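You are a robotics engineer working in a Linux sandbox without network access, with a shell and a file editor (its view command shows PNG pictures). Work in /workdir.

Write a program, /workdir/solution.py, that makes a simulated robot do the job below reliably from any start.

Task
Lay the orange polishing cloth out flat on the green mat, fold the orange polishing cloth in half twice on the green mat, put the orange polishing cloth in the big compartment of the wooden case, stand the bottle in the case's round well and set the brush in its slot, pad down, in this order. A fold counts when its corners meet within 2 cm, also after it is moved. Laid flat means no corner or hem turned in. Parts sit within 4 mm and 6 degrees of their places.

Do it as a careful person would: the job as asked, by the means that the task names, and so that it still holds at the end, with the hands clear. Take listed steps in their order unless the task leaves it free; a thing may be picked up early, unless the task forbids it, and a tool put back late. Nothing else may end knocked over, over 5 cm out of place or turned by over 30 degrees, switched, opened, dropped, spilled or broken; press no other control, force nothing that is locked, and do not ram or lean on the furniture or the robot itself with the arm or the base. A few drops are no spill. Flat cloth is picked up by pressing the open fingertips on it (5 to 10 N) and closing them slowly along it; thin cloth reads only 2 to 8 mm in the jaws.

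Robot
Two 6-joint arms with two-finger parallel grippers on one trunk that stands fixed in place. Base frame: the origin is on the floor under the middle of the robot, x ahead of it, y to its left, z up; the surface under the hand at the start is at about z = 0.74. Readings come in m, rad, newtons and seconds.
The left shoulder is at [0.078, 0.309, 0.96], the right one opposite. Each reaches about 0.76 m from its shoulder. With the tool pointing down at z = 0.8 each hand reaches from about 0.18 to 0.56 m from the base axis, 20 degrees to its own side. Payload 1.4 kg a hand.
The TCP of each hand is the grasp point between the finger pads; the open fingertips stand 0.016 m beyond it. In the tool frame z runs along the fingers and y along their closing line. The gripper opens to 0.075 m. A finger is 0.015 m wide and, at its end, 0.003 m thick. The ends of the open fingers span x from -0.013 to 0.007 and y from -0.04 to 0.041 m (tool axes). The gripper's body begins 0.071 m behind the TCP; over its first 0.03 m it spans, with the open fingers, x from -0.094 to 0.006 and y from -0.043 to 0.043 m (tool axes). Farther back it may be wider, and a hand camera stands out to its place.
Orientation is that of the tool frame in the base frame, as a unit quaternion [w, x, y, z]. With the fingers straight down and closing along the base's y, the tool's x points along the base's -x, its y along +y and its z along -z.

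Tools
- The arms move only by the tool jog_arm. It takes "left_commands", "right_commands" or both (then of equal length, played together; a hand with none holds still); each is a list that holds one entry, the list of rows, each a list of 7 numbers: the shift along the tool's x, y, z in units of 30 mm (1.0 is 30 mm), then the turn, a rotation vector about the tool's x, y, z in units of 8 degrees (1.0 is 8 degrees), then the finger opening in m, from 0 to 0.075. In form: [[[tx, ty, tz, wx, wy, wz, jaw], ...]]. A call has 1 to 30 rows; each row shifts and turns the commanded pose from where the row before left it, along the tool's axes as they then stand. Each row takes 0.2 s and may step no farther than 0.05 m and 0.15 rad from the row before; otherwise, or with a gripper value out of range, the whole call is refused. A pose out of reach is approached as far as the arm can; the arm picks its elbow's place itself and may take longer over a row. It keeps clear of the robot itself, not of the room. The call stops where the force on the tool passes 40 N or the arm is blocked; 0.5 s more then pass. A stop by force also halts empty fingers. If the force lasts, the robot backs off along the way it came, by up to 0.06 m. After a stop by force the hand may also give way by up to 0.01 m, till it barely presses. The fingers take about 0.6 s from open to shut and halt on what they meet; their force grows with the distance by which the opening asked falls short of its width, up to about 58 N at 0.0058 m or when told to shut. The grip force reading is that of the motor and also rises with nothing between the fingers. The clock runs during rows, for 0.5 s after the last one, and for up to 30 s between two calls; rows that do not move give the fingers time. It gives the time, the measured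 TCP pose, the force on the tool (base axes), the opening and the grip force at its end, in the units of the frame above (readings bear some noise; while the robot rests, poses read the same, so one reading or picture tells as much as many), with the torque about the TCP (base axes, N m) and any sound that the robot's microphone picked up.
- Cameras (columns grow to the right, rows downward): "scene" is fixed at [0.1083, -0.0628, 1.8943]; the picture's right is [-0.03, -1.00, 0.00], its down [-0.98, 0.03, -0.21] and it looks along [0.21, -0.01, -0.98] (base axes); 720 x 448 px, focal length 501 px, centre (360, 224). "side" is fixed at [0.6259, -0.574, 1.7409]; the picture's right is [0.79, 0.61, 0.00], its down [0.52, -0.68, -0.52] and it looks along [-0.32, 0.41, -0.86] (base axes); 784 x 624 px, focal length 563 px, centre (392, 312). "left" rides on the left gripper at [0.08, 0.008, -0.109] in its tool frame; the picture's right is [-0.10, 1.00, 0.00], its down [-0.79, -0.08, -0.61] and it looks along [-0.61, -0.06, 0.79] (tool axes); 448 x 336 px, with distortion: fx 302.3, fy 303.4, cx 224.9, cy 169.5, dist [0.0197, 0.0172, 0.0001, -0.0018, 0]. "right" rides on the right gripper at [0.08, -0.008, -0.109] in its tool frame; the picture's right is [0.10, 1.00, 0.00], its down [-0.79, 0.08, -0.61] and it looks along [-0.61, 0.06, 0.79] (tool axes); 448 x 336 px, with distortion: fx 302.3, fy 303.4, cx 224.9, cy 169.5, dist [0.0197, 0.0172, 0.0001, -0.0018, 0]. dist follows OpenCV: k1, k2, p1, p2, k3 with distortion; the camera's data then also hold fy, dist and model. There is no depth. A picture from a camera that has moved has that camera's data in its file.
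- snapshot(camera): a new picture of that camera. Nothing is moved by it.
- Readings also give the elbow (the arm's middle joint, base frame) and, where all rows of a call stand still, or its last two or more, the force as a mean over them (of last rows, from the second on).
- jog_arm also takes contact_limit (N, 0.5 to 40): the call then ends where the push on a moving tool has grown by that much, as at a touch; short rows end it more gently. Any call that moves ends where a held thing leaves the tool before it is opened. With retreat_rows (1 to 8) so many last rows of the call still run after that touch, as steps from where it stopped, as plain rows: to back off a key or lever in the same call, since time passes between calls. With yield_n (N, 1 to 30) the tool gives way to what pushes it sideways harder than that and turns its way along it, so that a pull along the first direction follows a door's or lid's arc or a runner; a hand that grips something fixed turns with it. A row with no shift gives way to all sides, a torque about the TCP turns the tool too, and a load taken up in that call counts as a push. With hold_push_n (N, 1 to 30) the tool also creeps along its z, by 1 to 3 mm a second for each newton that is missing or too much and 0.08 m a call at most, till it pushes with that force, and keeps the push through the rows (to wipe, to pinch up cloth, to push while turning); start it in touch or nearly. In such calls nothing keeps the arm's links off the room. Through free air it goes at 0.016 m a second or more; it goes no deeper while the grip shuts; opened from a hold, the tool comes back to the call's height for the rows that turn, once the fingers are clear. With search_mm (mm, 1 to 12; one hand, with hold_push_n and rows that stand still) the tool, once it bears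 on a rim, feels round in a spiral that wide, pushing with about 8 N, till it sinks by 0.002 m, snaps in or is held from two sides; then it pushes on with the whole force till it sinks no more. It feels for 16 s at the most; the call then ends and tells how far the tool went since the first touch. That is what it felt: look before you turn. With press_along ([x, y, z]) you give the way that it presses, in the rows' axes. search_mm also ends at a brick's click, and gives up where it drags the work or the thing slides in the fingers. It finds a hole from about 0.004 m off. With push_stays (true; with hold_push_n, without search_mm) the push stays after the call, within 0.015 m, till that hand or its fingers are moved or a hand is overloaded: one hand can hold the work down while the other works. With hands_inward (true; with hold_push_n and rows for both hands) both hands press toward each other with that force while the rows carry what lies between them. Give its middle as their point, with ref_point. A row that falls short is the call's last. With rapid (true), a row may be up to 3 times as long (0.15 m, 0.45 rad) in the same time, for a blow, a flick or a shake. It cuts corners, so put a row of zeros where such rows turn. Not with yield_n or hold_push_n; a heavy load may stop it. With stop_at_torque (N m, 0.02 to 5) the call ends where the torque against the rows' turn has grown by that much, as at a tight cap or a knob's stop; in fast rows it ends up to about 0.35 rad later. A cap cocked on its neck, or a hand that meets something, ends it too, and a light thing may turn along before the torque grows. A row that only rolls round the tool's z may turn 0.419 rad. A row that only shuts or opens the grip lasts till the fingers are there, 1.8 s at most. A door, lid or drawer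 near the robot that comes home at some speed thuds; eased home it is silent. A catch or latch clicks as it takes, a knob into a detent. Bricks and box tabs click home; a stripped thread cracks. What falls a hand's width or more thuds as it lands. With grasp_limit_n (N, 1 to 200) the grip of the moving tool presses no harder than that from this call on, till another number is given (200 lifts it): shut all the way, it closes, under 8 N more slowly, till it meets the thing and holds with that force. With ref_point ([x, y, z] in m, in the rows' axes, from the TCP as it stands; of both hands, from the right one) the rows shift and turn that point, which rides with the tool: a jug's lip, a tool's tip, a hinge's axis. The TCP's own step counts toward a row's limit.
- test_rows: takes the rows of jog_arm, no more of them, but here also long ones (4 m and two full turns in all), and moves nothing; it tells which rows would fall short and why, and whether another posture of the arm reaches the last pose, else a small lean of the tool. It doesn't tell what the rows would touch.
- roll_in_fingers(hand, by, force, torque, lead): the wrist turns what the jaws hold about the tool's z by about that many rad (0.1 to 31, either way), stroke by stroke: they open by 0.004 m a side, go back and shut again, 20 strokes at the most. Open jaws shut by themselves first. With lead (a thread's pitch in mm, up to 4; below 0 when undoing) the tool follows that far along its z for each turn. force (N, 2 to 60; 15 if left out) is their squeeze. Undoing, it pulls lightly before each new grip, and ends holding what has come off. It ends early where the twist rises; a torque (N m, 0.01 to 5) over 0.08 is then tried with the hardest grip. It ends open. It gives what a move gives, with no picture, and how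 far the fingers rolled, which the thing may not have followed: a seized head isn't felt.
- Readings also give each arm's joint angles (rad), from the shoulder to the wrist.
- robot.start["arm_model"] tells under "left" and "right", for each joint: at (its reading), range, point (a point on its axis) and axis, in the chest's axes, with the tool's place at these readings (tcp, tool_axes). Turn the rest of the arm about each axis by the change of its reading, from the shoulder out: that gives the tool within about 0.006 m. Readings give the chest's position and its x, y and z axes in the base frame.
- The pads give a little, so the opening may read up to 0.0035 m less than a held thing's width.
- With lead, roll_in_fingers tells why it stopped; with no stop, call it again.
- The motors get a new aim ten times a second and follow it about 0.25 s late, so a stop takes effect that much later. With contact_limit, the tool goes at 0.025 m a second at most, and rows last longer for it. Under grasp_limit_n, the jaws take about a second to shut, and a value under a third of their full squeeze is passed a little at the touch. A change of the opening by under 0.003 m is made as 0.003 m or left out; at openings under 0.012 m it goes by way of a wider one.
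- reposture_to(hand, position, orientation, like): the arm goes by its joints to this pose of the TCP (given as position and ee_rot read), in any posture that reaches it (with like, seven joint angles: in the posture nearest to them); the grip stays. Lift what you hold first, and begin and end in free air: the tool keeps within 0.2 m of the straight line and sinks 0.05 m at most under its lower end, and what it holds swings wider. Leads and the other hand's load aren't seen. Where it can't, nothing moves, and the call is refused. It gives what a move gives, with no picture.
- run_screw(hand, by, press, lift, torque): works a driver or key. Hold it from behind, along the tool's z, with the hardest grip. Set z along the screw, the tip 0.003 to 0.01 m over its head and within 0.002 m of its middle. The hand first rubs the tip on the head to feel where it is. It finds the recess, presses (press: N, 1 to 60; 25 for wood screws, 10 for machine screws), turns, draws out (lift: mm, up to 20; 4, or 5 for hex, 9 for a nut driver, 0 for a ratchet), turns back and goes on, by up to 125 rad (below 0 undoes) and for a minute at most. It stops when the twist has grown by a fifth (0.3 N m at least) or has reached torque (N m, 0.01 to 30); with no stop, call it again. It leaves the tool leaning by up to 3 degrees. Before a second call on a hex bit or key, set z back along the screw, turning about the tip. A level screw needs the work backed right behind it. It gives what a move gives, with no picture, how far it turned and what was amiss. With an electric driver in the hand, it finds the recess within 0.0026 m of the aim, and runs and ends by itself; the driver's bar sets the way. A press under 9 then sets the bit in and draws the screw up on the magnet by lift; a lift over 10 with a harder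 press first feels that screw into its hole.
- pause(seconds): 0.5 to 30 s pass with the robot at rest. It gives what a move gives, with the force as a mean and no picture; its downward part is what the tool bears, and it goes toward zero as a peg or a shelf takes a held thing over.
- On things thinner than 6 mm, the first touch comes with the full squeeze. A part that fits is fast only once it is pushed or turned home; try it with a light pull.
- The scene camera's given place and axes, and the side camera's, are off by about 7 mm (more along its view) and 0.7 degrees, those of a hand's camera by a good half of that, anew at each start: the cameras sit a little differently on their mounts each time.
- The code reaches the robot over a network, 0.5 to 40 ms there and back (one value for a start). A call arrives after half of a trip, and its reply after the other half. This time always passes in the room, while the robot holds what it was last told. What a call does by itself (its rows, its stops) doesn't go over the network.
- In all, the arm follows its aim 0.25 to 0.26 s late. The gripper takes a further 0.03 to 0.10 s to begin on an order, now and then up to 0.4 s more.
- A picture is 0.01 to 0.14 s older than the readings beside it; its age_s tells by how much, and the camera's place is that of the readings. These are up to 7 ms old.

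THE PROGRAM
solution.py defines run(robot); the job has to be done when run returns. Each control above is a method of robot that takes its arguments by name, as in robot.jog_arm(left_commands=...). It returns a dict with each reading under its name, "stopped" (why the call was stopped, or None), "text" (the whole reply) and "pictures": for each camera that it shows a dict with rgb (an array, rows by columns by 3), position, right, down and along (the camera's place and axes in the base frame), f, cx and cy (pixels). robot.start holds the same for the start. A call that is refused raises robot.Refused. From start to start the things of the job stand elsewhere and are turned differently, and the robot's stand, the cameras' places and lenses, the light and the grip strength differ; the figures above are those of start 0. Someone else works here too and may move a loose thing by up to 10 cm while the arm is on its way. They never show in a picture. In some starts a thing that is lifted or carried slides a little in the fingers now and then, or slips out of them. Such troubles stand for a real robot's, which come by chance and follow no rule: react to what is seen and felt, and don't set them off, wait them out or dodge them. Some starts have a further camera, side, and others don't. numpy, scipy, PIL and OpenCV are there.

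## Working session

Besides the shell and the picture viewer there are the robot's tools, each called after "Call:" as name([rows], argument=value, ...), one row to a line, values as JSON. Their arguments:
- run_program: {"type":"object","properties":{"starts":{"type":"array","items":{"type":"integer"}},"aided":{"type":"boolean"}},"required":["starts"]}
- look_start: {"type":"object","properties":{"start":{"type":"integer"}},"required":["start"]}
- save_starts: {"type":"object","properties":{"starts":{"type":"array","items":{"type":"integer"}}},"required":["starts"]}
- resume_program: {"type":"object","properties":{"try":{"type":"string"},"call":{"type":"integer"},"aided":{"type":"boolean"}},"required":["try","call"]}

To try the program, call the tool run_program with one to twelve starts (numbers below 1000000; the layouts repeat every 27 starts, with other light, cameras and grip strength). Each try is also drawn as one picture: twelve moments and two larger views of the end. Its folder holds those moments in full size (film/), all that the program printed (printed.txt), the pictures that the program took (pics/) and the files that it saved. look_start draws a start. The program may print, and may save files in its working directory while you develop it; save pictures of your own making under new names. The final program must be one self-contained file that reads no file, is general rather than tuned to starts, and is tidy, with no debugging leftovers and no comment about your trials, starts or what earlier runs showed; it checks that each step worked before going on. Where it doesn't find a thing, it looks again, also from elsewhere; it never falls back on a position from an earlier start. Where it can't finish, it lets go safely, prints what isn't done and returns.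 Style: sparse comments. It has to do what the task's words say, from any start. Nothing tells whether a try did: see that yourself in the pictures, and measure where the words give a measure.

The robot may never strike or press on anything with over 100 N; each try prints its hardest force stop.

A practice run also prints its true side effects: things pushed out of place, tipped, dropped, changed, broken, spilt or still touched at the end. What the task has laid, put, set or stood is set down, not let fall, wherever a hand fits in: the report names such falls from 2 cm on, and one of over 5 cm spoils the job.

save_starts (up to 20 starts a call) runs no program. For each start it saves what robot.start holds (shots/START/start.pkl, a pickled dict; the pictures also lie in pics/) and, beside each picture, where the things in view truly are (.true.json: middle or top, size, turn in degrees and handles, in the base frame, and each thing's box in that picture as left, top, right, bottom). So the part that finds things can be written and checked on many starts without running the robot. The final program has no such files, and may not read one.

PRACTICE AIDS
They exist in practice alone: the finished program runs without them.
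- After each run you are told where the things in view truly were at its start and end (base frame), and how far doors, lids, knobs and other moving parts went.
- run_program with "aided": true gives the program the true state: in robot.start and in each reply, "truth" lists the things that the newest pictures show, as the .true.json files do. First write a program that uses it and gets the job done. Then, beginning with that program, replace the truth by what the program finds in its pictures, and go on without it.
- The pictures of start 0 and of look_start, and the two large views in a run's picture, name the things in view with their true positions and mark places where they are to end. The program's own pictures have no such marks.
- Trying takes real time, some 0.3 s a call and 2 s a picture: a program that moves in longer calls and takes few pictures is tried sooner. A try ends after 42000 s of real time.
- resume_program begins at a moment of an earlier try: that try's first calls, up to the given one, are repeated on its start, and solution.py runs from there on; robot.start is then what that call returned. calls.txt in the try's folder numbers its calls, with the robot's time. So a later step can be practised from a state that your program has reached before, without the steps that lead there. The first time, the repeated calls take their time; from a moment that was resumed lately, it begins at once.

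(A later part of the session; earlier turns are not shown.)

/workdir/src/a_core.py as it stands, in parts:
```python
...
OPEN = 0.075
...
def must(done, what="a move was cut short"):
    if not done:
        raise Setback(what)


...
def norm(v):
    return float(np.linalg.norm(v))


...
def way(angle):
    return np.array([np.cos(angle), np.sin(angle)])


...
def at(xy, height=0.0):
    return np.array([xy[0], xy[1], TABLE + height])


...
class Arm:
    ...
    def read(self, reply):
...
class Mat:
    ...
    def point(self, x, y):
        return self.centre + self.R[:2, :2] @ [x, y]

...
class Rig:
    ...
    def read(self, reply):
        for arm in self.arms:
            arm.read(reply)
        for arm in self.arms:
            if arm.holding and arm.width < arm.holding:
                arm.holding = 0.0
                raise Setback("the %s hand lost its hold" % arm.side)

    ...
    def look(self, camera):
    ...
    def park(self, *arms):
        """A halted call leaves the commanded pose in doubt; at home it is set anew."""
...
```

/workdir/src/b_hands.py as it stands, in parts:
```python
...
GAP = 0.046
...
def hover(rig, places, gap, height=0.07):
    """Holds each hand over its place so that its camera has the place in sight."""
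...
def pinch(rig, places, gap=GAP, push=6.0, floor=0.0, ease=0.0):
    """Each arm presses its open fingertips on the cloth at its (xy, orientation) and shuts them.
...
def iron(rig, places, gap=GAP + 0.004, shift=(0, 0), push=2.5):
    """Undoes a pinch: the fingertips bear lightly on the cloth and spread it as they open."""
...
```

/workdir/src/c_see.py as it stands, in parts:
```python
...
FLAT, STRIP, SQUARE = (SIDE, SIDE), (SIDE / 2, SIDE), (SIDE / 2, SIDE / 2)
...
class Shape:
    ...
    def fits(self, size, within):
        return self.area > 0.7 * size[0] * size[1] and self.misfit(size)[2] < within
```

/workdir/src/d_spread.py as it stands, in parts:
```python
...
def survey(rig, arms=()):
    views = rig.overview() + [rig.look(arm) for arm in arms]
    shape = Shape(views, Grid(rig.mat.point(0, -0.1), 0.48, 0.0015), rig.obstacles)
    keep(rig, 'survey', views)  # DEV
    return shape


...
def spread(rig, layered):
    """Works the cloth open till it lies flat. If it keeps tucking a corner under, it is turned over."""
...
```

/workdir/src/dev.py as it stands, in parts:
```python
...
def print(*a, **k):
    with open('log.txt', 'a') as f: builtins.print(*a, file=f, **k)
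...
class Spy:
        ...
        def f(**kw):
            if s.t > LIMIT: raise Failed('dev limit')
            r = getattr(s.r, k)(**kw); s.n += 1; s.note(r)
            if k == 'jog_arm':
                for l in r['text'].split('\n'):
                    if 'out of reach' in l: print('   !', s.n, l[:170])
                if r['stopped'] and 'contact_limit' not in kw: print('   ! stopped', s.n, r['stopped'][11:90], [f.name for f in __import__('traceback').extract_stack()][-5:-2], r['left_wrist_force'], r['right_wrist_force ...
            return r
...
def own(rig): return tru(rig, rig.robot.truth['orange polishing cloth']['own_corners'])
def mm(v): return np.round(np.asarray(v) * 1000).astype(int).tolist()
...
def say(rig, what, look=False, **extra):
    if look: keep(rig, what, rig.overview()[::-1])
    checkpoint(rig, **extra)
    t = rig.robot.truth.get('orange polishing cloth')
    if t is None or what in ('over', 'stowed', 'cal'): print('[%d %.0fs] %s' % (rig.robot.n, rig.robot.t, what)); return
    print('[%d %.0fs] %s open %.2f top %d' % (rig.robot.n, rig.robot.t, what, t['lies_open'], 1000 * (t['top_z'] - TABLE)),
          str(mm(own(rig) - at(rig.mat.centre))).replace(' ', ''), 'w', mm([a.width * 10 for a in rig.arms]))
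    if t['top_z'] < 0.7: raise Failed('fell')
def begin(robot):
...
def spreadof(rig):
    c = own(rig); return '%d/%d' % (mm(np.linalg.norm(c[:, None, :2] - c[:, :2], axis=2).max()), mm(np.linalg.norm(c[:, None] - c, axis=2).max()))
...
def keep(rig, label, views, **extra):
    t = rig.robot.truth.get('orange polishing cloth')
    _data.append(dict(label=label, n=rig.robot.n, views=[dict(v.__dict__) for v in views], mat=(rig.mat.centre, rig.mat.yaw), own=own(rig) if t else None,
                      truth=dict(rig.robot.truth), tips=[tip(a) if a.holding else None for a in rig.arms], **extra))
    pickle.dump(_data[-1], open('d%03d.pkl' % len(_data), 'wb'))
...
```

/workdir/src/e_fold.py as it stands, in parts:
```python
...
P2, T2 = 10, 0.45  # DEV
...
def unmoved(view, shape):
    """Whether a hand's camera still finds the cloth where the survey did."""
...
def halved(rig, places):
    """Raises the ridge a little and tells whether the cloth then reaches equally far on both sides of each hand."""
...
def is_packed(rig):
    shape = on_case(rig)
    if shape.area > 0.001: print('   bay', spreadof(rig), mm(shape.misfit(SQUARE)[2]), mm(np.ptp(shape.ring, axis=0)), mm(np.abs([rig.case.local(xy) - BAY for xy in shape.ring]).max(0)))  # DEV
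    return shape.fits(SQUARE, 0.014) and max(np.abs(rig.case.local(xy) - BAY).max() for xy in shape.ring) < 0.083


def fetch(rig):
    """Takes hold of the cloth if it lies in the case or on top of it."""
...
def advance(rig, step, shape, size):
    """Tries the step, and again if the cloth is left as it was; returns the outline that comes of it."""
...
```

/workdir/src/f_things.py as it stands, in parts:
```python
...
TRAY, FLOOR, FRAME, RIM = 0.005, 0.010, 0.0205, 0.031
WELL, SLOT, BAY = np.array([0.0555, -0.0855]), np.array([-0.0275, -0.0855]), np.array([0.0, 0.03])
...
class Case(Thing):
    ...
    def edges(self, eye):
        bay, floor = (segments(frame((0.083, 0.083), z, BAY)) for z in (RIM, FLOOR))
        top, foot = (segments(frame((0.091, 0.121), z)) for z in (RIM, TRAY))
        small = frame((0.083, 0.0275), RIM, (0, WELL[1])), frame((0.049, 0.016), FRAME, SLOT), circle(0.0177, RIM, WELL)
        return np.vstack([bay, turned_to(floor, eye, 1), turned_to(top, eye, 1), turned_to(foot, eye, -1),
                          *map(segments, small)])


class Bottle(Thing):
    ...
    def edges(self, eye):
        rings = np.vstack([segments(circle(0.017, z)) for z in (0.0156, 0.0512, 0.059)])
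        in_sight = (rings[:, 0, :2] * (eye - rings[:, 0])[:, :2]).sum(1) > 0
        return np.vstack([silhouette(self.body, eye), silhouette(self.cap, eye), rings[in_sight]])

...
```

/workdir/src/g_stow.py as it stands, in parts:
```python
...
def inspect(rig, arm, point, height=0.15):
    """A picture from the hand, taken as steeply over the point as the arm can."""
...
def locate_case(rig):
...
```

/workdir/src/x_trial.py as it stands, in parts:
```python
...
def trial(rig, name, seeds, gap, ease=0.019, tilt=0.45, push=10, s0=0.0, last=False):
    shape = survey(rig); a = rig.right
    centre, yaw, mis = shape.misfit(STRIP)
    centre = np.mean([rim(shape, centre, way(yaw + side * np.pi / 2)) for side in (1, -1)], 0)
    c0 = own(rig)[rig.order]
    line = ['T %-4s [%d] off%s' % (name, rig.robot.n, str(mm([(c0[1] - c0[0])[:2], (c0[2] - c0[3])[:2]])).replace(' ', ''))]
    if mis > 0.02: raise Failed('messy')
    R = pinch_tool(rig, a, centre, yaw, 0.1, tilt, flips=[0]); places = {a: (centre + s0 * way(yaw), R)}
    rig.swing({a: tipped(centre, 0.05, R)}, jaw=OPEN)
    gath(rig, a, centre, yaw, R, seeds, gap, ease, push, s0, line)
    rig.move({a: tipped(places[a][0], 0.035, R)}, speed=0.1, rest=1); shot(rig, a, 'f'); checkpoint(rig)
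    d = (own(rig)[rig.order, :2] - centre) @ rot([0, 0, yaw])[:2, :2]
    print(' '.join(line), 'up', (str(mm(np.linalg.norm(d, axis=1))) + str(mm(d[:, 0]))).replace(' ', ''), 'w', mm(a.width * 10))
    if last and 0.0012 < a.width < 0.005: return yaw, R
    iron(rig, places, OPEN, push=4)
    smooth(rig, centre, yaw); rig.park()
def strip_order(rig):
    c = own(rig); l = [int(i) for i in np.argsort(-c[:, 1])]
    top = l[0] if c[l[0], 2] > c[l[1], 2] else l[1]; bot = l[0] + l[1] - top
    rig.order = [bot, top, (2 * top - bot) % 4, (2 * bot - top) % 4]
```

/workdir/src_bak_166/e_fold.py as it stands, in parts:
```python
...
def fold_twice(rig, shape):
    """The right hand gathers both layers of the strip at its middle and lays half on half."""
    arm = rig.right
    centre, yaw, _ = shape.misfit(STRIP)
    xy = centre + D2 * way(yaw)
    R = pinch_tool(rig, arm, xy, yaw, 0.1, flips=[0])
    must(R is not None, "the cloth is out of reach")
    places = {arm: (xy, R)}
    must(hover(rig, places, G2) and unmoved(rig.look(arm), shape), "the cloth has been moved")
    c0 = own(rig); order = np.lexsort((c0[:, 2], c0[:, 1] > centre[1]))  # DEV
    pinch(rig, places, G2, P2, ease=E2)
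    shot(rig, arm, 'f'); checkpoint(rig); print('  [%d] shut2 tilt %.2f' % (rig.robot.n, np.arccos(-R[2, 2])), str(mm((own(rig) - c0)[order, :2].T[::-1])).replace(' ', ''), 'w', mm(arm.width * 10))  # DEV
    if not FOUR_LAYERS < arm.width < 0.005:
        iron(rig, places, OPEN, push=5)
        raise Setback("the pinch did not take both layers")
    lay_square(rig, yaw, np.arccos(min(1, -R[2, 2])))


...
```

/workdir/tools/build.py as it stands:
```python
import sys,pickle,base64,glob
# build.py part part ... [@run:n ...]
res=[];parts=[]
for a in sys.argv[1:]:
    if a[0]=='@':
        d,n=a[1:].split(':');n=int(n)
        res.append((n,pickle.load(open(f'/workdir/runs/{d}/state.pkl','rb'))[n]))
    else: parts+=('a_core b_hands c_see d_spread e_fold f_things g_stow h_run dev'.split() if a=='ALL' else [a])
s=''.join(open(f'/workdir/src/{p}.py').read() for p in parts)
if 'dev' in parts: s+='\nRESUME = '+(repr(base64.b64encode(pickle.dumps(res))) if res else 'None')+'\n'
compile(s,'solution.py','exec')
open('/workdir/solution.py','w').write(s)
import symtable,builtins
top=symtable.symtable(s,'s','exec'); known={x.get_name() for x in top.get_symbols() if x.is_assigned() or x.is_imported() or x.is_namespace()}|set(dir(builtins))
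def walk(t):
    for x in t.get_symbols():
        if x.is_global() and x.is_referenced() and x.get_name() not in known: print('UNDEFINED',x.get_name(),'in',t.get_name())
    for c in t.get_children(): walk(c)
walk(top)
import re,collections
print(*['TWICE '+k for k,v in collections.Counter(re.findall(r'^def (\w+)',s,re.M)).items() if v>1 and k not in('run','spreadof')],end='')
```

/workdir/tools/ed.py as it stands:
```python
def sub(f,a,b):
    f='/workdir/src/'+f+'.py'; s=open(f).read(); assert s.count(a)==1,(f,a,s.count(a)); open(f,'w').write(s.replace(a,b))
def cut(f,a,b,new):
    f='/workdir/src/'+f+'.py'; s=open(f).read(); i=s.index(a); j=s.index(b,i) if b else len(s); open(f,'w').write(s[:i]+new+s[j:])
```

```bash
cd /workdir && for s in 2 12 40; do echo == $s; sed -n 1,22p runs/198_start$s/log.txt | cut -c1-220; done; echo; sed -n 1,30p runs/195_start12/log.txt | cut -c1-220; grep -h "stopped" runs/198_start{34,35,44}/log.txt | cut -c1-330
```

```text
== 2
[45 54s] cal
[53 63s] free area 0.24 stray 58 open 0.23 top 53 [[-55,-141,1],[-10,-211,1],[70,-283,1],[-26,-169,36]] w [250, 250]
   take right [-52, -132] c0 miss 8 body 0.0 tilt 0.00 gap 42 w 36
[69 91s] trail right far 0.192 open 0.22 top 53 [[23,-291,0],[-36,-162,1],[-67,-96,1],[24,-248,30]] w [250, 36]
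   take left [-68, -95] c2 miss 1 body 0.0 tilt 0.65 gap 40 w 26
[79 121s]   hang 0.159 of 0.163 open 0.17 top 264 [[-160,-103,209],[-199,-39,163],[-150,112,251],[-143,-71,247]] w [26, 36]
[86 128s] folded open 0.24 top 45 [[61,-124,1],[-17,-23,1],[58,111,27],[78,-71,35]] w [26, 245]
   corners [([-28, -25], 145, 3.3, 0.98, ''), ([112, -45], 133, 9.5, 0.99, ''), ([12, -66], 159, 13.2, 0.58, '')]
   take right [-27, -24] c1 miss 10 body -0.8 tilt 0.60 gap 46 w 22
[100 153s]   hang 0.193 of 0.192 open 0.15 top 262 [[106,-56,84],[111,-112,223],[96,117,235],[145,80,151]] w [26, 22]
[106 157s]   lying 131 open 0.55 top 39 [[-19,-93,5],[-201,-112,8],[-215,118,22],[-72,104,1]] w [26, 22]
[111 166s]   hang 0.186 of 0.192 open 0.22 top 260 [[-124,-92,62],[-158,-109,229],[-164,114,245],[-103,111,137]] w [26, 22]
[119 181s] free area 0.39 stray 13 open 0.40 top 35 [[-55,-81,1],[63,-115,4],[57,116,9],[17,57,10]] w [247, 252]
   take right [107, -136] c1 miss 48 body 2.7 tilt 0.65 gap 42 w 11
[134 206s] trail right far 0.244 open 0.32 top 49 [[-11,-188,1],[-13,-273,26],[-63,-64,6],[-17,-13,2]] w [247, 12]
   take left [-18, -11] c3 miss 2 body -0.1 tilt 0.60 gap 40 w 23
[146 230s]   hang 0.242 of 0.250 open 0.20 top 264 [[-119,-42,104],[-182,-108,243],[-139,111,198],[-135,135,256]] w [24, 12]
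[153 240s] folded open 0.29 top 39 [[-8,-37,0],[27,-103,4],[48,112,1],[71,137,39]] w [24, 252]
   corners [([79, 119], 9, 12.5, 0.81, ''), ([-22, -24], 175, 16.2, 0.99, ''), ([74, -133], 257, 21.0, 1.0, '')]
   take right [-17, -25] c0 miss 15 body -0.8 tilt 0.60 gap 46 w 19
[164 261s]   hang 0.171 of 0.177 open 0.17 top 276 [[88,-105,230],[142,-105,174],[134,73,212],[106,105,240]] w [24, 19]
[170 266s]   lying 23 open 0.23 top 54 [[-230,-101,19],[-133,-106,1],[-193,74,0],[-201,109,29]] w [24, 19]
== 12
[45 54s] cal
[53 62s] free area 0.25 stray 47 open 0.25 top 53 [[-56,-160,1],[-60,-242,1],[-8,-356,1],[-19,-248,1]] w [249, 249]
   take right [-53, -169] c0 miss 9 body 0.0 tilt 0.00 gap 42 w 30
[69 99s] trail right far 0.214 open 0.29 top 61 [[48,-282,61],[-4,-132,1],[-31,-39,5],[33,-78,26]] w [249, 21]
   take left [-32, -40] c2 miss 1 body 0.0 tilt 0.40 gap 40 w 27
[81 132s]   hang 0.196 of 0.208 open 0.19 top 278 [[-149,-131,278],[-80,-49,94],[-141,166,197],[-117,80,204]] w [27, 24]
[88 139s] folded open 0.52 top 38 [[88,-148,1],[-65,-54,1],[36,169,1],[94,67,1]] w [27, 252]
   corners [([-64, -53], 216, 3.0, 0.96, 'T'), ([37, 174], 82, 18.5, 0.98, 'T'), ([116, 49], 66, 36.4, 1.0, '')]
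   take right [-66, -53] c1 miss 1 body -0.8 tilt 0.40 gap 46 w 21
[99 159s]   hang 0.211 of 0.216 open 0.20 top 258 [[92,-34,62],[116,-117,220],[77,128,170],[145,131,231]] w [27, 24]
[105 164s]   lying 132 open 0.60 top 35 [[0,-61,1],[-196,-115,1],[-227,137,-35],[-155,135,1]] w [27, 21]
[110 172s]   hang 0.208 of 0.217 open 0.28 top 259 [[-102,-49,60],[-140,-114,230],[-188,129,183],[-109,130,225]] w [27, 24]
[118 183s] free area 0.44 stray 35 open 0.45 top 33 [[-60,-41,11],[79,-110,1],[12,131,1],[113,137,9]] w [249, 252]
   take right [12, 132] c2 miss 1 body -0.7 tilt 0.65 gap 42 w 21
[133 215s] trail right far 0.297 open 0.56 top 36 [[-80,25,1],[-12,-103,1],[40,-259,27],[-48,-106,7]] w [249, 21]
   take left [-76, 33] c0 miss 8 body 0.0 tilt 0.00 gap 40 w 21
[145 248s]   hang 0.292 of 0.300 open 0.23 top 264 [[-142,198,231],[-112,-3,95],[-146,-156,256],[-111,31,89]] w [21, 21]
[152 255s] folded open 0.49 top 28 [[80,191,2],[-37,-2,9],[86,-158,10],[-24,30,2]] w [21, 252]
   corners [([-1, -52], 220, 11.8, 0.85, ''), ([94, -157], 309, 16.6, 0.94, 'T'), ([-43, 56], 159, 19.1, 1.0, '')]
   take right [-1, -53] c1 miss 62 body -0.8 tilt 0.15 gap 46 w 21
[163 276s]   hang 0.235 of 0.238 open 0.16 top 264 [[90,156,216],[106,52,70],[135,-137,163],[122,-44,147]] w [21, 21]
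[169 280s]   lying 120 open 0.62 top 34 [[-218,156,-3],[8,40,1],[-139,-162,2],[-95,-41,2]] w [21, 21]
== 40
[45 53s] cal
[53 62s] free area 0.23 stray 65 open 0.26 top 55 [[-70,-157,1],[-23,-215,1],[68,-315,1],[-76,-314,1]] w [251, 251]
   take right [71, -315] c2 miss 2 body -3.1 tilt 0.00 gap 42 w 20
[68 91s] trail right far 0.313 open 0.43 top 38 [[-71,145,3],[-19,-46,11],[63,-188,29],[-29,-24,1]] w [251, 20]
   take left [-70, 149] c0 miss 4 body 0.0 tilt 0.00 gap 40 w 22
[79 112s]   hang 0.300 of 0.300 open 0.24 top 257 [[-156,201,256],[-63,34,104],[-144,-149,247],[-72,33,105]] w [22, 20]
[86 122s] folded open 0.48 top 32 [[67,199,32],[-59,36,1],[96,-146,19],[-69,42,1]] w [22, 249]
   corners [([-65, 36], 211, 2.5, 0.99, 'T'), ([97, -136], 320, 26.4, 1.0, 'T'), ([56, 164], 36, 56.9, 0.99, '')]
   take right [-69, 44] c3 miss 2 body -0.8 tilt 0.45 gap 46 w 37
   take right [-69, 44] c1 miss 4 body -0.8 tilt 0.50 gap 46 w 22
[105 156s]   hang 0.195 of 0.199 open 0.14 top 266 [[92,141,246],[110,-64,197],[89,-103,76],[95,-77,195]] w [22, 22]
[111 161s]   lying 69 open 0.38 top 37 [[-210,144,35],[-205,-66,-20],[-37,-143,9],[-217,-79,-24]] w [22, 22]
[116 169s]   hang 0.196 of 0.201 open 0.20 top 260 [[-161,143,257],[-155,-66,202],[-103,-128,84],[-168,-80,199]] w [22, 22]
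[124 180s] free area 0.29 stray 26 open 0.35 top 32 [[74,147,32],[49,-67,2],[-55,-118,1],[33,-77,6]] w [253, 253]
   take right [91, -99] c1 miss 53 body -3.1 tilt 0.00 gap 42 w 22
[139 206s] trail right far 0.200 open 0.32 top 41 [[-52,33,23],[34,-152,19],[-53,-130,1],[22,-157,13]] w [253, 22]
   take left [-32, 28] c0 miss 20 body 0.0 tilt 0.50 gap 40 w 23
[150 226s]   hang 0.176 of 0.180 open 0.19 top 270 [[-132,168,270],[-160,-41,238],[-108,-109,64],[-172,-48,235]] w [24, 22]
[157 236s] folded open 0.36 top 52 [[89,169,52],[60,-41,2],[-62,-106,1],[58,-45,2]] w [24, 244]
   corners [([-60, -99], 267, 1.9, 0.74, 'T'), ([80, -80], 204, 8.9, 0.97, ''), ([-65, -69], 246, 22.9, 1.0, '')]
   take right [-64, -71] c2 miss 35 body -0.8 tilt 0.00 gap 46 w 18
[167 256s]   hang 0.236 of 0.238 open 0.25 top 264 [[83,196,255],[170,2,179],[103,-97,264],[165,-19,186]] w [24, 18]

[45 54s] cal
[53 64s] free area 0.25 stray 47 open 0.25 top 53 [[-56,-160,1],[-60,-242,1],[-8,-356,1],[-19,-248,1]] w [249, 249]
   take right [-53, -168] c0 miss 8 body 0.0 tilt 0.00 gap 42 w 30
   gauge hung 59 low 65
   gauge shaken 57 low 67
[71 96s] trail right far 0.248 open 0.39 top 49 [[72,-274,35],[-34,-164,1],[-97,-37,3],[52,-81,1]] w [249, 27]
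   take left [-98, -38] c2 miss 1 body 0.0 tilt 0.20 gap 40 w 23
   gauge lifted 66 low 92
   taut 240-6/2 260-13/3 280-21/2
   gauge hung 67 low 122
   gauge shaken 68 low 106
[86 129s]   hang 0.245 of 0.254 open 0.15 top 266 [[-130,-153,248],[-139,-32,106],[-146,135,263],[-134,21,116]] w [24, 27]
[93 141s] folded open 0.39 top 39 [[102,-157,1],[-37,-25,1],[73,131,39],[-20,13,1]] w [24, 249]
   corners [([-38, -36], 205, 9.7, 0.99, ''), ([-12, 21], 144, 39.7, 0.96, ''), ([17, 48], 104, 72.1, 0.99, '')]
   take right [-39, -33] c1 miss 8 body -0.8 tilt 0.45 gap 46 w 23
   gauge lifted 75 low 53
   taut 209-12/3 229-27/8
   gauge hung 74 low 77
   gauge shaken 74 low 76
[107 162s]   hang 0.193 of 0.196 open 0.18 top 262 [[77,-106,76],[100,-101,219],[106,106,256],[166,114,115]] w [24, 24]
[113 167s]   lying 176 open 0.72 top 37 [[-13,-147,1],[-214,-99,3],[-198,108,37],[-17,108,1]] w [24, 24]
[120 175s] over1 open 0.73 top 19 [[-11,-147,1],[-185,-104,-71],[-196,120,-40],[-17,108,1]] w [252, 252]
[129 191s] free area 1.02 stray 12 open 0.98 top 10 [[119,-120,1],[-135,-109,1],[-136,137,1],[117,128,1]] w [249, 249]
[129 191s]   stretch misfit 6 moves 19 open 0.98 top 10 [[119,-120,1],[-135,-109,1],[-136,137,1],[117,128,1]] w [249, 249]
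[136 202s]   stretch misfit 3 moves 9 open 0.99 top 8 [[121,-122,1],[-132,-121,1],[-137,132,1],[116,128,1]] w [0, 0]
[136 202s] flat open 0.99 top 8 [[121,-122,1],[-132,-121,1],[-137,132,1],[116,128,1]] w [0, 0]
  [146] tent l [106, 108] true [104, -105] [-44, -52] w 18
  [147] tent r [106, 104] true [108, -105] [-41, -53] w 15
[147 217s] pinched open 0.81 top 41 [[100,-124,1],[-113,-117,1],[-115,129,1],[94,127,1]] w [18, 15]
[157 234s] fold_once [65, 5, 71] open 0.51 top 15 [[-112,-125,1],[-118,-114,1],[-119,134,1],[-114,128,1]] w [246, 249]
   ! stopped 94 row 1 (left hand): the arm was blocked (hand on the other arm); the commanded p ['carry', 'move', 'send'] [-1.1, 0.6, 0.8] [-0.4, 0.1, 0.7] [0.5791, -0.0278, 0.7956] [0.4966, -0.1412, 0.7867]
   ! stopped 182 row 5 (left hand): the arm was blocked (arm near the other arm); the commanded  ['carry', 'move', 'send'] [0.4, -0.2, -0.9] [0.1, 0.1, -0.8] [0.2481, 0.0537, 0.805] [0.2413, -0.1098, 0.7876]
   ! stopped 82 row 3 (left hand): the held thing left the tool; the commanded pose is now the  ['pinch', 'move', 'send'] [-1.3, 2.5, 0.0] [-0.2, 0.4, 0.1] [0.462, -0.0624, 0.7757] [0.5507, -0.2663, 0.7755]
```

```bash
cd /workdir && cat > tools/t20.py <<'EOF'
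import glob,re,sys,numpy as np
rows=[]
for d in sorted(glob.glob('runs/*_start*')):
    n=int(d.split('/')[1].split('_')[0])
    if n<int(sys.argv[1]): continue
    try: L=open(d+'/log.txt').read().split('\n')
    except: continue
    ws=[int(l.split()[-1]) for l in L if l.strip().startswith('take ')]
    ws=[w for w in ws if w>13]
    base=np.percentile(ws,30) if ws else 21
    for i,l in enumerate(L):
        if '] folded' not in l: continue
        back=[x for x in L[max(0,i-14):i]]
        try:
            h=[x for x in back if ' hang ' in x][-1]; t=[x for x in back if x.strip().startswith('take ')][-1]; tr=[x for x in back if ' trail ' in x][-1]
        except IndexError: continue
        r=dict(run=d[5:],h=float(h.split('hang ')[1].split()[0]),w=int(t.split()[-1]),miss=int(t.split('miss ')[1].split()[0]),far=float(tr.split('far ')[1].split()[0]),base=base,w3=None,ly=None,area=None,nt=0,miss3=None,h2=None)
        for x in L[i+1:i+25]:
            if ' trail ' in x: break
            if x.strip().startswith('take '): r['w3']=int(x.split()[-1]); r['nt']+=1; r['miss3']=int(x.split('miss ')[1].split()[0])
            if ' hang ' in x and r['h2'] is None: r['h2']=float(x.split('hang ')[1].split()[0])
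            if ' lying ' in x: r['ly']=int(x.split('lying ')[1].split()[0])
            if 'free area' in x: r['area']=float(x.split('area ')[1].split()[0]); break
        rows.append(r)
print(len(rows), 'with third', sum(r['w3'] is not None for r in rows))
R=[r for r in rows if r['area'] is not None and r['h2']]
def tab(name,f,edges,R=R):
    out=[]
    for a,b in zip(edges,edges[1:]):
        s=[r for r in R if a<=f(r)<b]
        out.append('%g:%d/%d/%d'%(a,sum(r['area']>0.9 for r in s),sum(r['area']>0.6 for r in s),len(s)))
    print(name,'  '.join(out))
tab('far',lambda r:r['far'],[0,.19,.21,.23,.25,.27,.29,1])
tab('h',lambda r:r['h'],[0,.18,.2,.22,.24,.26,.28,1])
tab('w',lambda r:r['w'],[0,14,18,21,23,24,25,26,28,99])
tab('w-base',lambda r:r['w']-r['base'],[-20,-6,-2,0,1.5,3,5,99])
tab('miss',lambda r:r['miss'],[0,5,10,20,40,999])
tab('nt',lambda r:r['nt'],[1,2,3,9])
tab('w3',lambda r:r['w3'],[0,14,18,21,23,24,25,26,28,99])
tab('miss3',lambda r:r['miss3'],[0,5,10,20,40,999])
tab('h2',lambda r:r['h2'],[0,.16,.18,.2,.21,.22,.23,1])
G=[r for r in R if r['w']<=25 and r['h']>=0.235]
print('good-ish',len(G))
for nm,e in (('nt',[1,2,3,9]),('miss',[0,5,10,20,40,999]),('miss3',[0,5,10,20,40,999]),('h2',[0,.16,.18,.2,.21,.22,.23,1]),('h',[.23,.25,.27,.285,1])): tab(nm,lambda r:r[nm],e,G)
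EOF
python3 tools/t20.py 140
```

```text
239 with third 181
far 0:0/0/6  0.19:6/8/16  0.21:4/6/22  0.23:14/16/33  0.25:16/21/39  0.27:9/13/22  0.29:10/11/25
h 0:3/4/16  0.18:5/8/23  0.2:8/9/19  0.22:7/10/23  0.24:15/20/35  0.26:11/14/22  0.28:10/10/25
w 0:0/0/2  14:4/6/10  18:14/18/43  21:24/29/44  23:10/13/34  24:0/0/0  25:3/3/7  26:1/2/12  28:3/4/11
w-base -20:0/0/2  -6:2/5/12  -2:4/4/9  0:27/32/62  1.5:8/9/16  3:12/17/31  5:6/8/31
miss 0:42/47/83  5:7/14/27  10:5/7/20  20:3/5/15  40:2/2/18
nt 1:59/75/143  2:0/0/9  3:0/0/11
w3 0:0/0/1  14:5/5/8  18:26/35/59  21:23/27/58  23:5/7/21  24:0/0/0  25:0/1/6  26:0/0/6  28:0/0/4
miss3 0:31/35/60  5:9/11/22  10:9/14/33  20:7/10/27  40:3/5/21
h2 0:2/5/23  0.16:15/19/36  0.18:15/20/41  0.2:18/19/27  0.21:4/6/13  0.22:3/4/10  0.23:2/2/13
good-ish 80
nt 1:36/44/68  2:0/0/5  3:0/0/7
miss 0:30/33/55  5:3/5/12  10:1/3/7  20:1/2/5  40:1/1/1
miss3 0:18/19/25  5:4/5/8  10:6/10/21  20:6/7/14  40:2/3/12
h2 0:2/4/13  0.16:9/10/16  0.18:7/10/19  0.2:13/13/14  0.21:2/3/7  0.22:2/3/5  0.23:1/1/6
h 0.23:13/15/24  0.25:10/15/25  0.27:4/5/10  0.285:9/9/21
```

```bash
cd /workdir && cat src/e_fold.py src/h_run.py; cat src/exp88.py src/full.py
```

```text
# ---------------------------------------------------------------- folding and packing the cloth

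FOUR_LAYERS = 0.0016
BRINK = (-0.04, 0.07), (-0.015, 0.04), (0.03, 0.028)
QUARTER, TILT = 0.076, 0.47
P2, T2 = 10, 0.45  # DEV
TURN, SY = 0.8, -0.05  # DEV
BEND2, RUN2, TRAIL2, HB2 = 0.08, 0.02, 0.1, 0.035  # DEV
GP, LE2, LE3, TRAIL3 = 0.036, 0.7, 0.5, 0.08  # DEV


def unmoved(view, shape):
    """Whether a hand's camera still finds the cloth where the survey did."""
    cloth, bare = (view.sample(mask, shape.grid.points(height)) > 0.5
                   for mask, height in zip(cloth_pixels(view), (0.01, 0.002)))
    depth = shape.depth()
    steep = np.linalg.norm(shape.grid.xy - view.pos[:2], axis=-1) < 1.6 * (view.pos[2] - TABLE)
    wrong = steep & bare & (depth > 0.012) | largest(steep & cloth) & (depth < -0.015) & (depth > -0.035)
    if wrong.sum() * shape.grid.step ** 2 > 1e-4: print('   unmoved', int(wrong.sum() * shape.grid.step ** 2 * 1e6)); _moved.append((view.__dict__, shape.mask, shape.grid.origin)); pickle.dump(_moved, open('moved.pkl', 'wb'))  # DEV
    return wrong.sum() * shape.grid.step ** 2 < 0.0005


def halved(rig, places):
    """Raises the ridge a little and tells whether the cloth then reaches equally far on both sides of each hand."""
    rig.move({arm: tipped(xy, 0.03, R) for arm, (xy, R) in places.items()}, speed=0.08, rest=1)
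    spans = []
    for arm in places:
        view, grip, yaw = rig.look(arm), tip(arm)[:2], facing(arm.pose[1])
        for side in (1, -1):
            points = np.array([[at(grip + t * way(yaw) + s * way(yaw + side * np.pi / 2), 0.002)
                                for s in np.arange(0.06, 0.135, 0.001)] for t in np.arange(0, 0.025, 0.003)])
            spans.append(0.06 + 0.001 * np.median(view.sample(cloth_pixels(view)[0], points).sum(1)))
        keep(rig, 'tent', [view]); c = (own(rig)[:, :2] - grip) @ rot([0, 0, yaw])[:2, :2]; c = c[c[:, 0] < 0.1]; c = c[np.argsort(-c[:, 1])]; print('  [%d] tent' % rig.robot.n, arm.side[0], mm(spans[-2:]), 'true', mm(c[:, 1]), mm(c[:, 0]), 'w', mm(arm.width * 10))  # DEV
    return np.ptp(spans) < 0.012


def take_middle(rig, shape):
    """Each hand pinches the cloth's middle line halfway between the centre and the hem."""
    corners = shape.box()[0]
    hems = {side: (corners[1, side] + corners[-1, side]) / 2 for side in (1, -1)}
    centre, across = (hems[1] + hems[-1]) / 2, unit(hems[1] - hems[-1])
    centre = (rim(shape, centre, across) + rim(shape, centre, -across)) / 2
    places = {arm: (centre + arm.sign * QUARTER * across, tool(heading(-arm.sign * across), TILT)) for arm in rig.arms}
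    if min(arm.margin(tipped(xy, 0, R)) for arm, (xy, R) in places.items()) < 0.04:
        near = {arm: corners[-1, arm.sign] + 0.014 * np.array([1, -arm.sign]) for arm in rig.arms}
        stroke(rig, {arm: (xy, xy + [-0.022, 0.004]) for arm, xy in near.items()})
        raise Setback("the cloth was out of reach")
    must(rig.swing({arm: tipped(xy + arm.sign * 0.04 * across, 0.06, R) for arm, (xy, R) in places.items()}, jaw=GAP))
    must(all(unmoved(rig.look(arm), shape) for arm in places), "the cloth has been moved")
    if not (pinch(rig, places, ease=0.019) and halved(rig, places)):
        iron(rig, places)
        raise Setback("the pinch missed the middle")
    say(rig, 'pinched')  # DEV


def fold_once(rig, shape):
    """Both hands lift the cloth by its middle line and draw it over the table's edge, one half on the other."""
    mat = rig.mat
    if rig.robot.truth: ordered(rig)  # DEV
    take_middle(rig, shape)
    gap, (x, y) = between(rig), mat.local((tip(rig.left) + tip(rig.right)) / 2)

    def go(path, y=lane(rig), **options):
        poses = {arm: [tipped(mat.point(x, y + arm.sign * gap / 2), height, tool(mat.yaw - arm.sign * np.pi / 2, TILT))
                       for x, height in path] for arm in rig.arms}
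        must(rig.move(poses, **options) or not rig.left.holding)

    crease = np.clip(mat.local([0.48, 0])[0], -0.005, 0.1) - 0.015
    go([(x - 0.01, 0.06), (x - 0.06, 0.14)], y, speed=0.1)
    go([(rig.edge - 0.045, 0.14)], rest=2)
    go([*[(rig.edge + s, height) for s, height in BRINK], (crease - 0.015, 0.02), (crease, 0.008)], speed=0.12, rest=1)
    rig.left.holding = rig.right.holding = 0.0
    go([(crease + 0.012, 0.008)], speed=0.06, jaw=0.02, rest=2)
    go([(crease + 0.045, 0.01), (crease + 0.055, 0.05)], speed=0.06, jaw=OPEN)


def rim(shape, centre, outward):
    """The middle of the outline's side that faces this way."""
    d = shape.ring - centre
    far = (d @ outward)[(np.abs(cross(d, outward)) < 0.03) & (d @ outward > 0.03)]
    must(len(far), "the cloth has been moved")
    return centre + np.median(far) * outward


def wedge(rig, shape, centre, yaw, stack):
    """One finger of the left hand bears on the folded cloth while the other wedges under its crease, which runs along
    `yaw` to the left of the centre. Unlike a pinch, this takes all layers."""
    arm, gap, outward = rig.left, GP, way(yaw + np.pi / 2)
    inner = centre + 0.035 * outward

    def closing(width, tilt, rise=0.0):
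        lean = np.arcsin(min(stack / (width + 0.003), 0.55))
        R, toe = tool(yaw, tilt, -lean), np.array([min(0.005, 0.04 * tilt - 0.003), -width / 2, TIP])
        return (at(inner, min(stack, np.sin(lean) * (width + 0.003)) + rise) - R @ toe, R), toe

    def bearing(width, push):
        pose, toe = closing(width, tilt)
        return arm.pressing(pose, push, toe)

    tilt = max(np.arange(0, 0.65, 0.05), key=lambda t: min(0.12, *(arm.margin(closing(w, t)[0]) for w in (gap, 0.006))))
    must(arm.margin(closing(gap, tilt)[0]) > 0.03, "the cloth is out of reach")
    must(hover(rig, {arm: (inner, tool(yaw, tilt))}, gap))
    view = rig.look(arm)
    must(unmoved(view, shape), "the cloth has been moved")
    inner = rim(Shape([view], Grid(inner, 0.06, 0.0005), height=stack), centre, outward) - (gap - 0.008) * outward
    must(rig.move({arm: [closing(gap, tilt, rise)[0] for rise in (0.04, 0.006)]}, speed=0.1))
    rig.send({arm: [(bearing(gap, push), gap) for push in (0, 2.5, 5, 5)]
              + [(bearing(width, 5), width) for width in np.arange(gap - 0.004, 0.011, -0.004)]
              + [(bearing(0.006, 5), 0)] * 2})
    rel(rig, 'wedged %.2f w%d' % (tilt, arm.width * 1e4), yaw + np.pi / 2, arm)  # DEV
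    if not (clasps(arm) and arm.width > FOUR_LAYERS):
        arm.holding = 0.0
        rig.send({arm: [(bearing(width, 2.5), width) for width in np.linspace(0.006, gap, 5)]})
        rig.move({arm: closing(gap, tilt, 0.03)[0]}, speed=0.1)
        raise Setback("the left hand did not get under all layers")
    return inner, tilt


def smooth(rig, centre, yaw):
    """Both hands stroke the strip outwards from its middle."""
    def pose(arm, out, height):
        R = tool(yaw - arm.sign * np.pi / 2, np.interp(out, (0.05, 0.11), (0.6, 0.3)))
        return nearest(rig, arm, centre - 0.01 * way(yaw) + arm.sign * out * way(yaw + np.pi / 2), height, R)

    steps = [(0.075, 0.03, 0), (0.075, 0.01, 0), (0.075, 0, 0), (0.075, 0, 1.2), (0.075, 0, 2.5),
             *[(out, 0, 2.5) for out in np.linspace(0.075, 0.1, 5)], (0.1, 0.012, 0), (0.11, 0.04, 0), (0.14, 0.07, 0)]
    must(rig.swing({arm: pose(arm, 0.095, 0.05) for arm in rig.arms}, jaw=OPEN))
    rig.send({arm: [(arm.pressing(pose(arm, out, height), push), OPEN) for out, height, push in steps] for arm in rig.arms})


def fold_twice(rig, shape):
    """The right hand pinches both layers of the strip at its middle and lays half on half."""
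    arm = rig.right
    centre, yaw, _ = shape.misfit(STRIP)
    centre = np.mean([rim(shape, centre, way(yaw + side * np.pi / 2)) for side in (1, -1)], 0)
    R = pinch_tool(rig, arm, centre, yaw, 0.1, T2, flips=[0])
    must(R is not None, "the cloth is out of reach")
    places = {arm: (centre, R)}
    must(hover(rig, places, GAP) and unmoved(rig.look(arm), shape), "the cloth has been moved")
    good = pinch(rig, places, push=P2, ease=0.019) and arm.width < 0.005 and halved(rig, places)
    shot(rig, arm, 'f'); checkpoint(rig); print('  [%d] shut2 tilt %.2f' % (rig.robot.n, np.arccos(-R[2, 2])), str(mm(np.linalg.norm(own(rig)[rig.order, :2] - centre, axis=1))).replace(' ', ''), mm((own(rig)[rig.order, :2] - centre) @ way(yaw)), 'w', mm(arm.width * 10))  # DEV
    if not good:
        iron(rig, places, push=4)
        smooth(rig, centre, yaw)
        raise Setback("the pinch did not take both layers by their middle")
    lay_square(rig, yaw, np.arccos(min(1, -R[2, 2])))


def lead(rig, arm, origin, yaw, tilt, path, speed=0.1, rest=0):
    """Takes a hand, a crease along `yaw` in its jaws, through (shift to the left, height, lean)."""
    poses = [nearest(rig, arm, origin + s * way(yaw + np.pi / 2), height, tool(yaw, tilt, lean))
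             for s, height, lean in path]
    must(rig.move({arm: poses}, speed=speed, rest=rest))


def lay_square(rig, yaw, tilt):
    mat, arm = rig.mat, rig.right

    def go(*path, **options):
        must(rig.move({arm: [nearest(rig, arm, xy, height, tool(course + np.pi / 2, tilt, lean))
                             for xy, height, course, lean in path]}, **options))

    last = mat.yaw + TURN
    crease = mat.point(-0.05, np.clip(SY - mat.centre[1], -0.07, 0.08)) + 0.05 * way(last)
    pivot = crease - (0.11 + RUN2) * way(last) + BEND2 * way(last + np.pi / 2)
    brink = mat.point(rig.edge, mat.local(pivot)[1] - BEND2)
    go(*[(tip(arm), height, yaw - np.pi / 2, 0) for height in (0.08, 0.14)], speed=0.1)
    go(*[(w[:2], 0.14, w[2], 0) for w in np.linspace([*tip(arm)[:2], yaw - np.pi / 2],
                                                     [*(brink - 0.045 * way(mat.yaw)), mat.yaw], 9)[1:]], rest=2)
    rel(rig, 'hang2', mat.yaw)  # DEV
    go(*[(brink + s * way(mat.yaw), height, mat.yaw, 0.5) for s, height in BRINK],
       *[(pivot + BEND2 * way(course - np.pi / 2) + TRAIL2 * way(course), HB2, course, LE2)
         for course in np.linspace(mat.yaw, last, 7)],
       (crease, 0.016, last, LE2), speed=0.1, rest=1)
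    rel(rig, 'down2', last)  # DEV
    unclasp(rig, [arm], 0.022)
    go((crease + 0.03 * way(last), 0.018, last, LE2), (crease + 0.04 * way(last), 0.06, last, 0.3), speed=0.08)
    rel(rig, 'free2', last)  # DEV


def tow(rig, arm, tilt, path, speed=0.1):
    """Draws the cloth by the crease in the jaws through (x, y, height, lean); the hand turns as the cloth trails."""
    last, course, poses = np.r_[tip(arm), path[0][3]], facing(arm.aim[1]) + arm.sign * np.pi / 2, []
    for stop in path:
        for *xy, height, lean in np.linspace(last, stop, int(norm(stop[:3] - last[:3]) / 0.018) + 2)[1:]:
            course = heading(xy - last[:2] + TRAIL3 * way(course))
            poses.append(nearest(rig, arm, xy, height, tool(course - arm.sign * np.pi / 2, tilt, -arm.sign * lean)))
            last = np.r_[xy, height, lean]
    must(rig.move({arm: poses}, speed=speed))


def pack(rig, shape):
    """The left hand tows the cloth over the case's rim into the bay; hanging free, its layers would fan out."""
    arm, case = rig.left, rig.case
    centre, yaw, _ = shape.misfit(SQUARE)
    yaw = rig.mat.yaw + TURN + wrap(yaw - rig.mat.yaw - TURN, np.pi / 2) - np.pi / 2
    crease, tilt = wedge(rig, shape, centre, yaw, 0.006)

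    def stops(*path):
        return [np.r_[case.point(BAY + [0, s]), height, lean] for s, height, lean in path]

    tow(rig, arm, tilt, [np.r_[crease + 0.02 * way(yaw + np.pi / 2), 0.03, 0.6], *stops((-0.185, 0.048, 0.6))])
    rel(rig, 'tow', yaw + np.pi / 2, arm)  # DEV
    yaw = heading(case.R[:, 1]) - np.pi / 2
    tow(rig, arm, tilt, stops((-0.05, 0.048, 0.6)))
    rel(rig, 'tow', yaw + np.pi / 2, arm)  # DEV
    tow(rig, arm, tilt, stops((0.0, 0.034, LE3), (0.054, 0.024, LE3)))
    rel(rig, 'bay', yaw + np.pi / 2, arm)  # DEV
    unclasp(rig, [arm], 0.018)
    lead(rig, arm, case.point(BAY), yaw, tilt, [(0.062, 0.033, -LE3), (0.072, 0.055, -LE3), (0.06, 0.1, -0.2)], speed=0.08)


def on_case(rig):
    """The cloth in or on the case, whose wood is of its hue but darker."""
    rig.left.jaw = OPEN
    view = inspect(rig, rig.left, at(rig.case.point(BAY), FLOOR), 0.24)
    keep(rig, 'bay', [view])  # DEV
    return Shape([view], Grid(rig.case.point((0, 0)), 0.24, 0.001), height=FLOOR + 0.004, dimmest=-0.55)


def is_packed(rig):
    shape = on_case(rig)
    if shape.area > 0.001: print('   bay', spreadof(rig), mm(shape.misfit(SQUARE)[2]), mm(np.ptp(shape.ring, axis=0)), mm(np.abs([rig.case.local(xy) - BAY for xy in shape.ring]).max(0)))  # DEV
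    return shape.fits(SQUARE, 0.014) and max(np.abs(rig.case.local(xy) - BAY).max() for xy in shape.ring) < 0.083


def fetch(rig):
    """Takes hold of the cloth if it lies in the case or on top of it."""
    arm = rig.left
    for _ in range(3):
        rig.park()
        on_table = survey(rig).area
        shape = on_case(rig)
        in_bay = np.abs((shape.grid.xy - rig.case.point(BAY)) @ rig.case.R[:2, :2]).max(-1) < 0.045
        if shape.area > 0.001 and shape.depth()[in_bay].max() > 0.02:
            spot = shape.deepest(in_bay), FLOOR
        elif shape.area > 0.001 and on_table < 0.003 and shape.depth().max() > 0.015:
            spot = shape.deepest(), RIM
        else:
            return False
        if take_top(rig, [arm], *spot):
            return True
        release(rig, [arm])
    return False


def advance(rig, step, shape, size):
    """Tries the step, and again if the cloth is left as it was; returns the outline that comes of it."""
    for _ in range(3):
        try:
            step(rig, shape)
            done = True
        except Setback as setback:
            print('  setback', step.__name__, setback)  # DEV
            must(not any(arm.holding for arm in rig.arms), setback)
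            done = False
        release(rig, rig.arms)
        shape = survey(rig)
        say(rig, step.__name__ + ' %s' % (mm([shape.misfit(z)[2] for z in (FLAT, STRIP, SQUARE)]) if shape.area > 0.001 else None))  # DEV
        if shape.area > 0.001: print('   spread', spreadof(rig), 'extents', mm(cv2.minAreaRect(shape.ring.astype(np.float32))[1]), 'yaw %.2f' % shape.misfit(size)[1])  # DEV
        if done or not shape.fits(size, 0.012):
            break
    return shape


def fold_and_pack(rig):
    for attempt in range(10):
        try:
            shape = advance(rig, fold_once, spread(rig, attempt > 0), FLAT)
            must(shape.fits(STRIP, 0.011), "the first fold is askew")
            shape = advance(rig, fold_twice, shape, STRIP)
            must(shape.fits(SQUARE, 0.011), "the second fold is askew")
            locate_case(rig)
            advance(rig, pack, shape, SQUARE)
            must(is_packed(rig), "the cloth does not lie folded in the case")
            return
        except Setback as setback:
            print("Spreading the cloth anew:", setback)
        if not any(arm.holding for arm in rig.arms):
            fetch(rig)
    raise Failed("the cloth would not stay folded")


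# ---------------------------------------------------------------- the job

def job(rig):
    """Yields what is still to be done, before each step."""
    yield "the cloth, the bottle and the brush"
    rig.calibrate()
    locate_case(rig)
    say(rig, 'cal')  # DEV
    fold_and_pack(rig)
    yield "the bottle and the brush"
    stow(rig, Bottle)
    yield "the brush"
    stow(rig, Brush)
    yield "the bottle"
    if not is_stowed(rig, Bottle):
        stow(rig, Bottle)
    yield "the cloth"
    must(is_packed(rig), "it no longer lies folded in the case")


def run(robot):
    rig, left_over = Rig(robot), None
    try:
        for left_over in job(rig):
            pass
        print("The cloth, the bottle and the brush are in the case.")
    except (Failed, robot.Refused) as trouble:
        print("Not put away: %s (%s)." % (left_over, trouble))
    for finish in (put_down, put_down):
        with suppress(Failed, robot.Refused):
            return finish(rig)
def closeup(rig, arm, xy, floor, label):
    views = [inspect(rig, arm, at(xy, floor), 0.13)]
    for tilt in (0.4,):
        R = tool(arm.bearing(xy) + 0.5 * (arm is rig.left), tilt); sight, p = R @ unit([-0.62, 0, 1]), at(xy, floor) - R @ arm.lens
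        rig.swing({arm: (p + sight * (TABLE + 0.11 - (p + R @ POINT)[2]) / sight[2], R)}); views.append(rig.look(arm))
    keep(rig, label, views); rig.park(arm)
def main(robot):
    global LIMIT, FOUR_LAYERS
    LIMIT = 290
    rig = begin(robot); locate_case(rig)
    shape = spread(rig, False); LIMIT = 420
    say(rig, 'flat')
    shape = advance(rig, fold_once, shape, FLAT)
    must(shape.fits(STRIP, 0.02))
    shape = advance(rig, fold_twice, shape, STRIP)
    must(shape.fits(SQUARE, 0.025))
    rig.right.jaw = OPEN; closeup(rig, rig.right, shape.centre, 0, 'sq')
    locate_case(rig)
    advance(rig, pack, shape, SQUARE)
    say(rig, 'PACKED %s %s' % (is_packed(rig), spreadof(rig)))
    closeup(rig, rig.left, rig.case.point(BAY), FLOOR, 'pk')
def main(robot):
    global LIMIT
    LIMIT = 1100
    real_run(Spy(robot))
```

```bash
cd /workdir && cat tools/f3.py; python3 - <<'EOF'
exec(open('tools/ed.py').read())
sub('e_fold','P2, T2 = 10, 0.45  # DEV','G2, P2, T2, E2, ANY = 0.075, 10, 0.45, 0.019, False  # DEV')
sub('e_fold','''    must(hover(rig, places, GAP) and unmoved(rig.look(arm), shape), "the cloth has been moved")
    good = pinch(rig, places, push=P2, ease=0.019) and arm.width < 0.005 and halved(rig, places)
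''','''    must(hover(rig, places, G2) and unmoved(rig.look(arm), shape), "the cloth has been moved")
    c0 = own(rig)[rig.order]  # DEV
    good = pinch(rig, places, G2, P2, ease=E2) and arm.width < 0.005 and (halved(rig, places) or ANY)
''')
sub('e_fold','''print('  [%d] shut2 tilt %.2f' % (rig.robot.n, np.arccos(-R[2, 2])), str(mm(np.linalg.norm(own(rig)[rig.order, :2] - centre, axis=1))).replace(' ', ''), mm((own(rig)[rig.order, :2] - centre) @ way(yaw)), 'w', mm(arm.width * 10))''',
'''print('  [%d] shut2 g%d p%d tilt %.2f' % (rig.robot.n, G2 * 1000, P2, np.arccos(-R[2, 2])), *[str(mm(x)).replace(' ', '') for x in ((c0[:, :2] - centre) @ way(yaw + np.pi / 2), (own(rig)[rig.order] - c0)[:, :2] @ way(yaw + np.pi / 2), (own(rig)[rig.order] - c0)[:, :2] @ way(yaw))], 'w', mm(arm.width * 10))''')
sub('e_fold','iron(rig, places, push=4)','iron(rig, places, OPEN, push=4)')
EOF
cat > src/exp89.py <<'EOF'
def closeup(rig, arm, xy, floor, label):
    keep(rig, label, [inspect(rig, arm, at(xy, floor), 0.13)]); rig.park(arm)
def main(robot):
    global LIMIT, G2, P2, ANY
    LIMIT, ANY = 900, True
    rig = begin(robot); locate_case(rig)
    V = [(0.075, 10), (0.064, 10), (0.075, 13)]
    k = int(rig.mat.centre.sum() * 1e5)
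    for attempt in range(20):
        try:
            shape = spread(rig, attempt > 0); say(rig, 'flat')
            LIMIT += 150
            try:
                shape = advance(rig, fold_once, shape, FLAT)
                must(shape.fits(STRIP, 0.015), 'askew1')
                k += 1; G2, P2 = V[k % len(V)]
                shape = advance(rig, fold_twice, shape, STRIP)
                must(shape.fits(SQUARE, 0.03), 'askew2')
                rig.right.jaw = OPEN; closeup(rig, rig.right, shape.centre, 0, 'sq')
                must(int(spreadof(rig).split('/')[0]) < 32, 'bad')
                locate_case(rig)
                advance(rig, pack, shape, SQUARE)
                say(rig, 'PACKED %s %s' % (is_packed(rig), spreadof(rig)))
                closeup(rig, rig.left, rig.case.point(BAY), FLOOR, 'pk')
            finally: LIMIT -= 150
        except Setback as s: print('  again', s)
        if not any(arm.holding for arm in rig.arms): fetch(rig)
EOF
python3 tools/build.py a_core b_hands c_see d_spread e_fold f_things g_stow h_run dev exp89
```

```text
import sys,re,glob
for d in sorted(glob.glob('/workdir/runs/'+sys.argv[1])):
    o=[]
    for l in open(d+'/log.txt'):
        l=l.strip()
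        for pat,f in ((r'\[(\d+) (\d+)s\] flat','flat@{0},{1}s'),(r'\[(\d+) \d+s\] fold_once \[\d+, (\d+)','strip@{0} m{1}'),(r'.*shut2 tilt (\S+) (\S+) (\[.*\]) w (\d+)','\n     pinch {1}{2} w{3}'),(r'.*free2 +(\S+) (\S+)','SQ {0} {1}'),
            (r'\[(\d+) \d+s\] fold_twice \[\d+, \d+, (\d+).* top (\d+)','@{0} m{1} top{2}'),(r'.*wedged \S+ (w\d+)','{0}'),(r'bay (\S+) (\d+) (\[.*?\]) (.*)','BAY {0} m{1} {3}'),(r'setback \S+ (.{,28})','!{0}'),(r'EXC \S+ (.{,30})','EXC {0}'),(r'! stopped \d+ row \d+ (.{,30})','STOP {0}'),(r'Spreading the cloth anew: (.*)','ANEW({0})\n   ')):
            m=re.match(pat,l)
            if m: o.append(f.format(*m.groups()).replace(', ',','))
    print(d.split('/')[-1],*o)
```

```bash
cd /workdir && grep -n "strip_order" -A6 src/x_trial.py | head -20; cat > src/exp90.py <<'EOF'
def closeup(rig, arm, xy, floor, label):
    keep(rig, label, [inspect(rig, arm, at(xy, floor), 0.13)]); rig.park(arm)
def main(robot):
    global LIMIT, G2, P2, ANY
    LIMIT, ANY = 900, True
    rig = begin(robot); shape = survey(rig); strip_order(rig)
    shape = advance(rig, fold_twice, shape, STRIP)
    rig.right.jaw = OPEN; closeup(rig, rig.right, shape.centre, 0, 'sq')
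    must(int(spreadof(rig).split('/')[0]) < 32, 'bad')
    locate_case(rig)
    advance(rig, pack, shape, SQUARE)
    say(rig, 'PACKED %s %s' % (is_packed(rig), spreadof(rig)))
    closeup(rig, rig.left, rig.case.point(BAY), FLOOR, 'pk')
EOF
sed -i "s/(r'.\*shut2 tilt (\\\\S+) (\\\\S+) (\\\\\[.\*\\\\\]) w (\\\\d+)','\\\\n     pinch {1}{2} w{3}')/(r'.*shut2 (\\\\S+ \\\\S+) tilt \\\\S+ (.*) w (\\\\d+)','\\\\n     {0} {1} w{2}'),(r'.*tent r (\\\\[.*?\\\\]).* w (\\\\d+)','{0}w{1}')/" tools/f3.py; grep -c "tent r" tools/f3.py
echo 'a_core b_hands c_see d_spread e_fold f_things g_stow h_run dev' > tools/ALL; python3 tools/build.py $(cat tools/ALL) x_trial exp90 @196_start12:146 @198_start27:151 @198_start28:153
```

```text
30:def strip_order(rig):
31-    c = own(rig); l = [int(i) for i in np.argsort(-c[:, 1])]
32-    top = l[0] if c[l[0], 2] > c[l[1], 2] else l[1]; bot = l[0] + l[1] - top
33-    rig.order = [bot, top, (2 * top - bot) % 4, (2 * bot - top) % 4]
1
```

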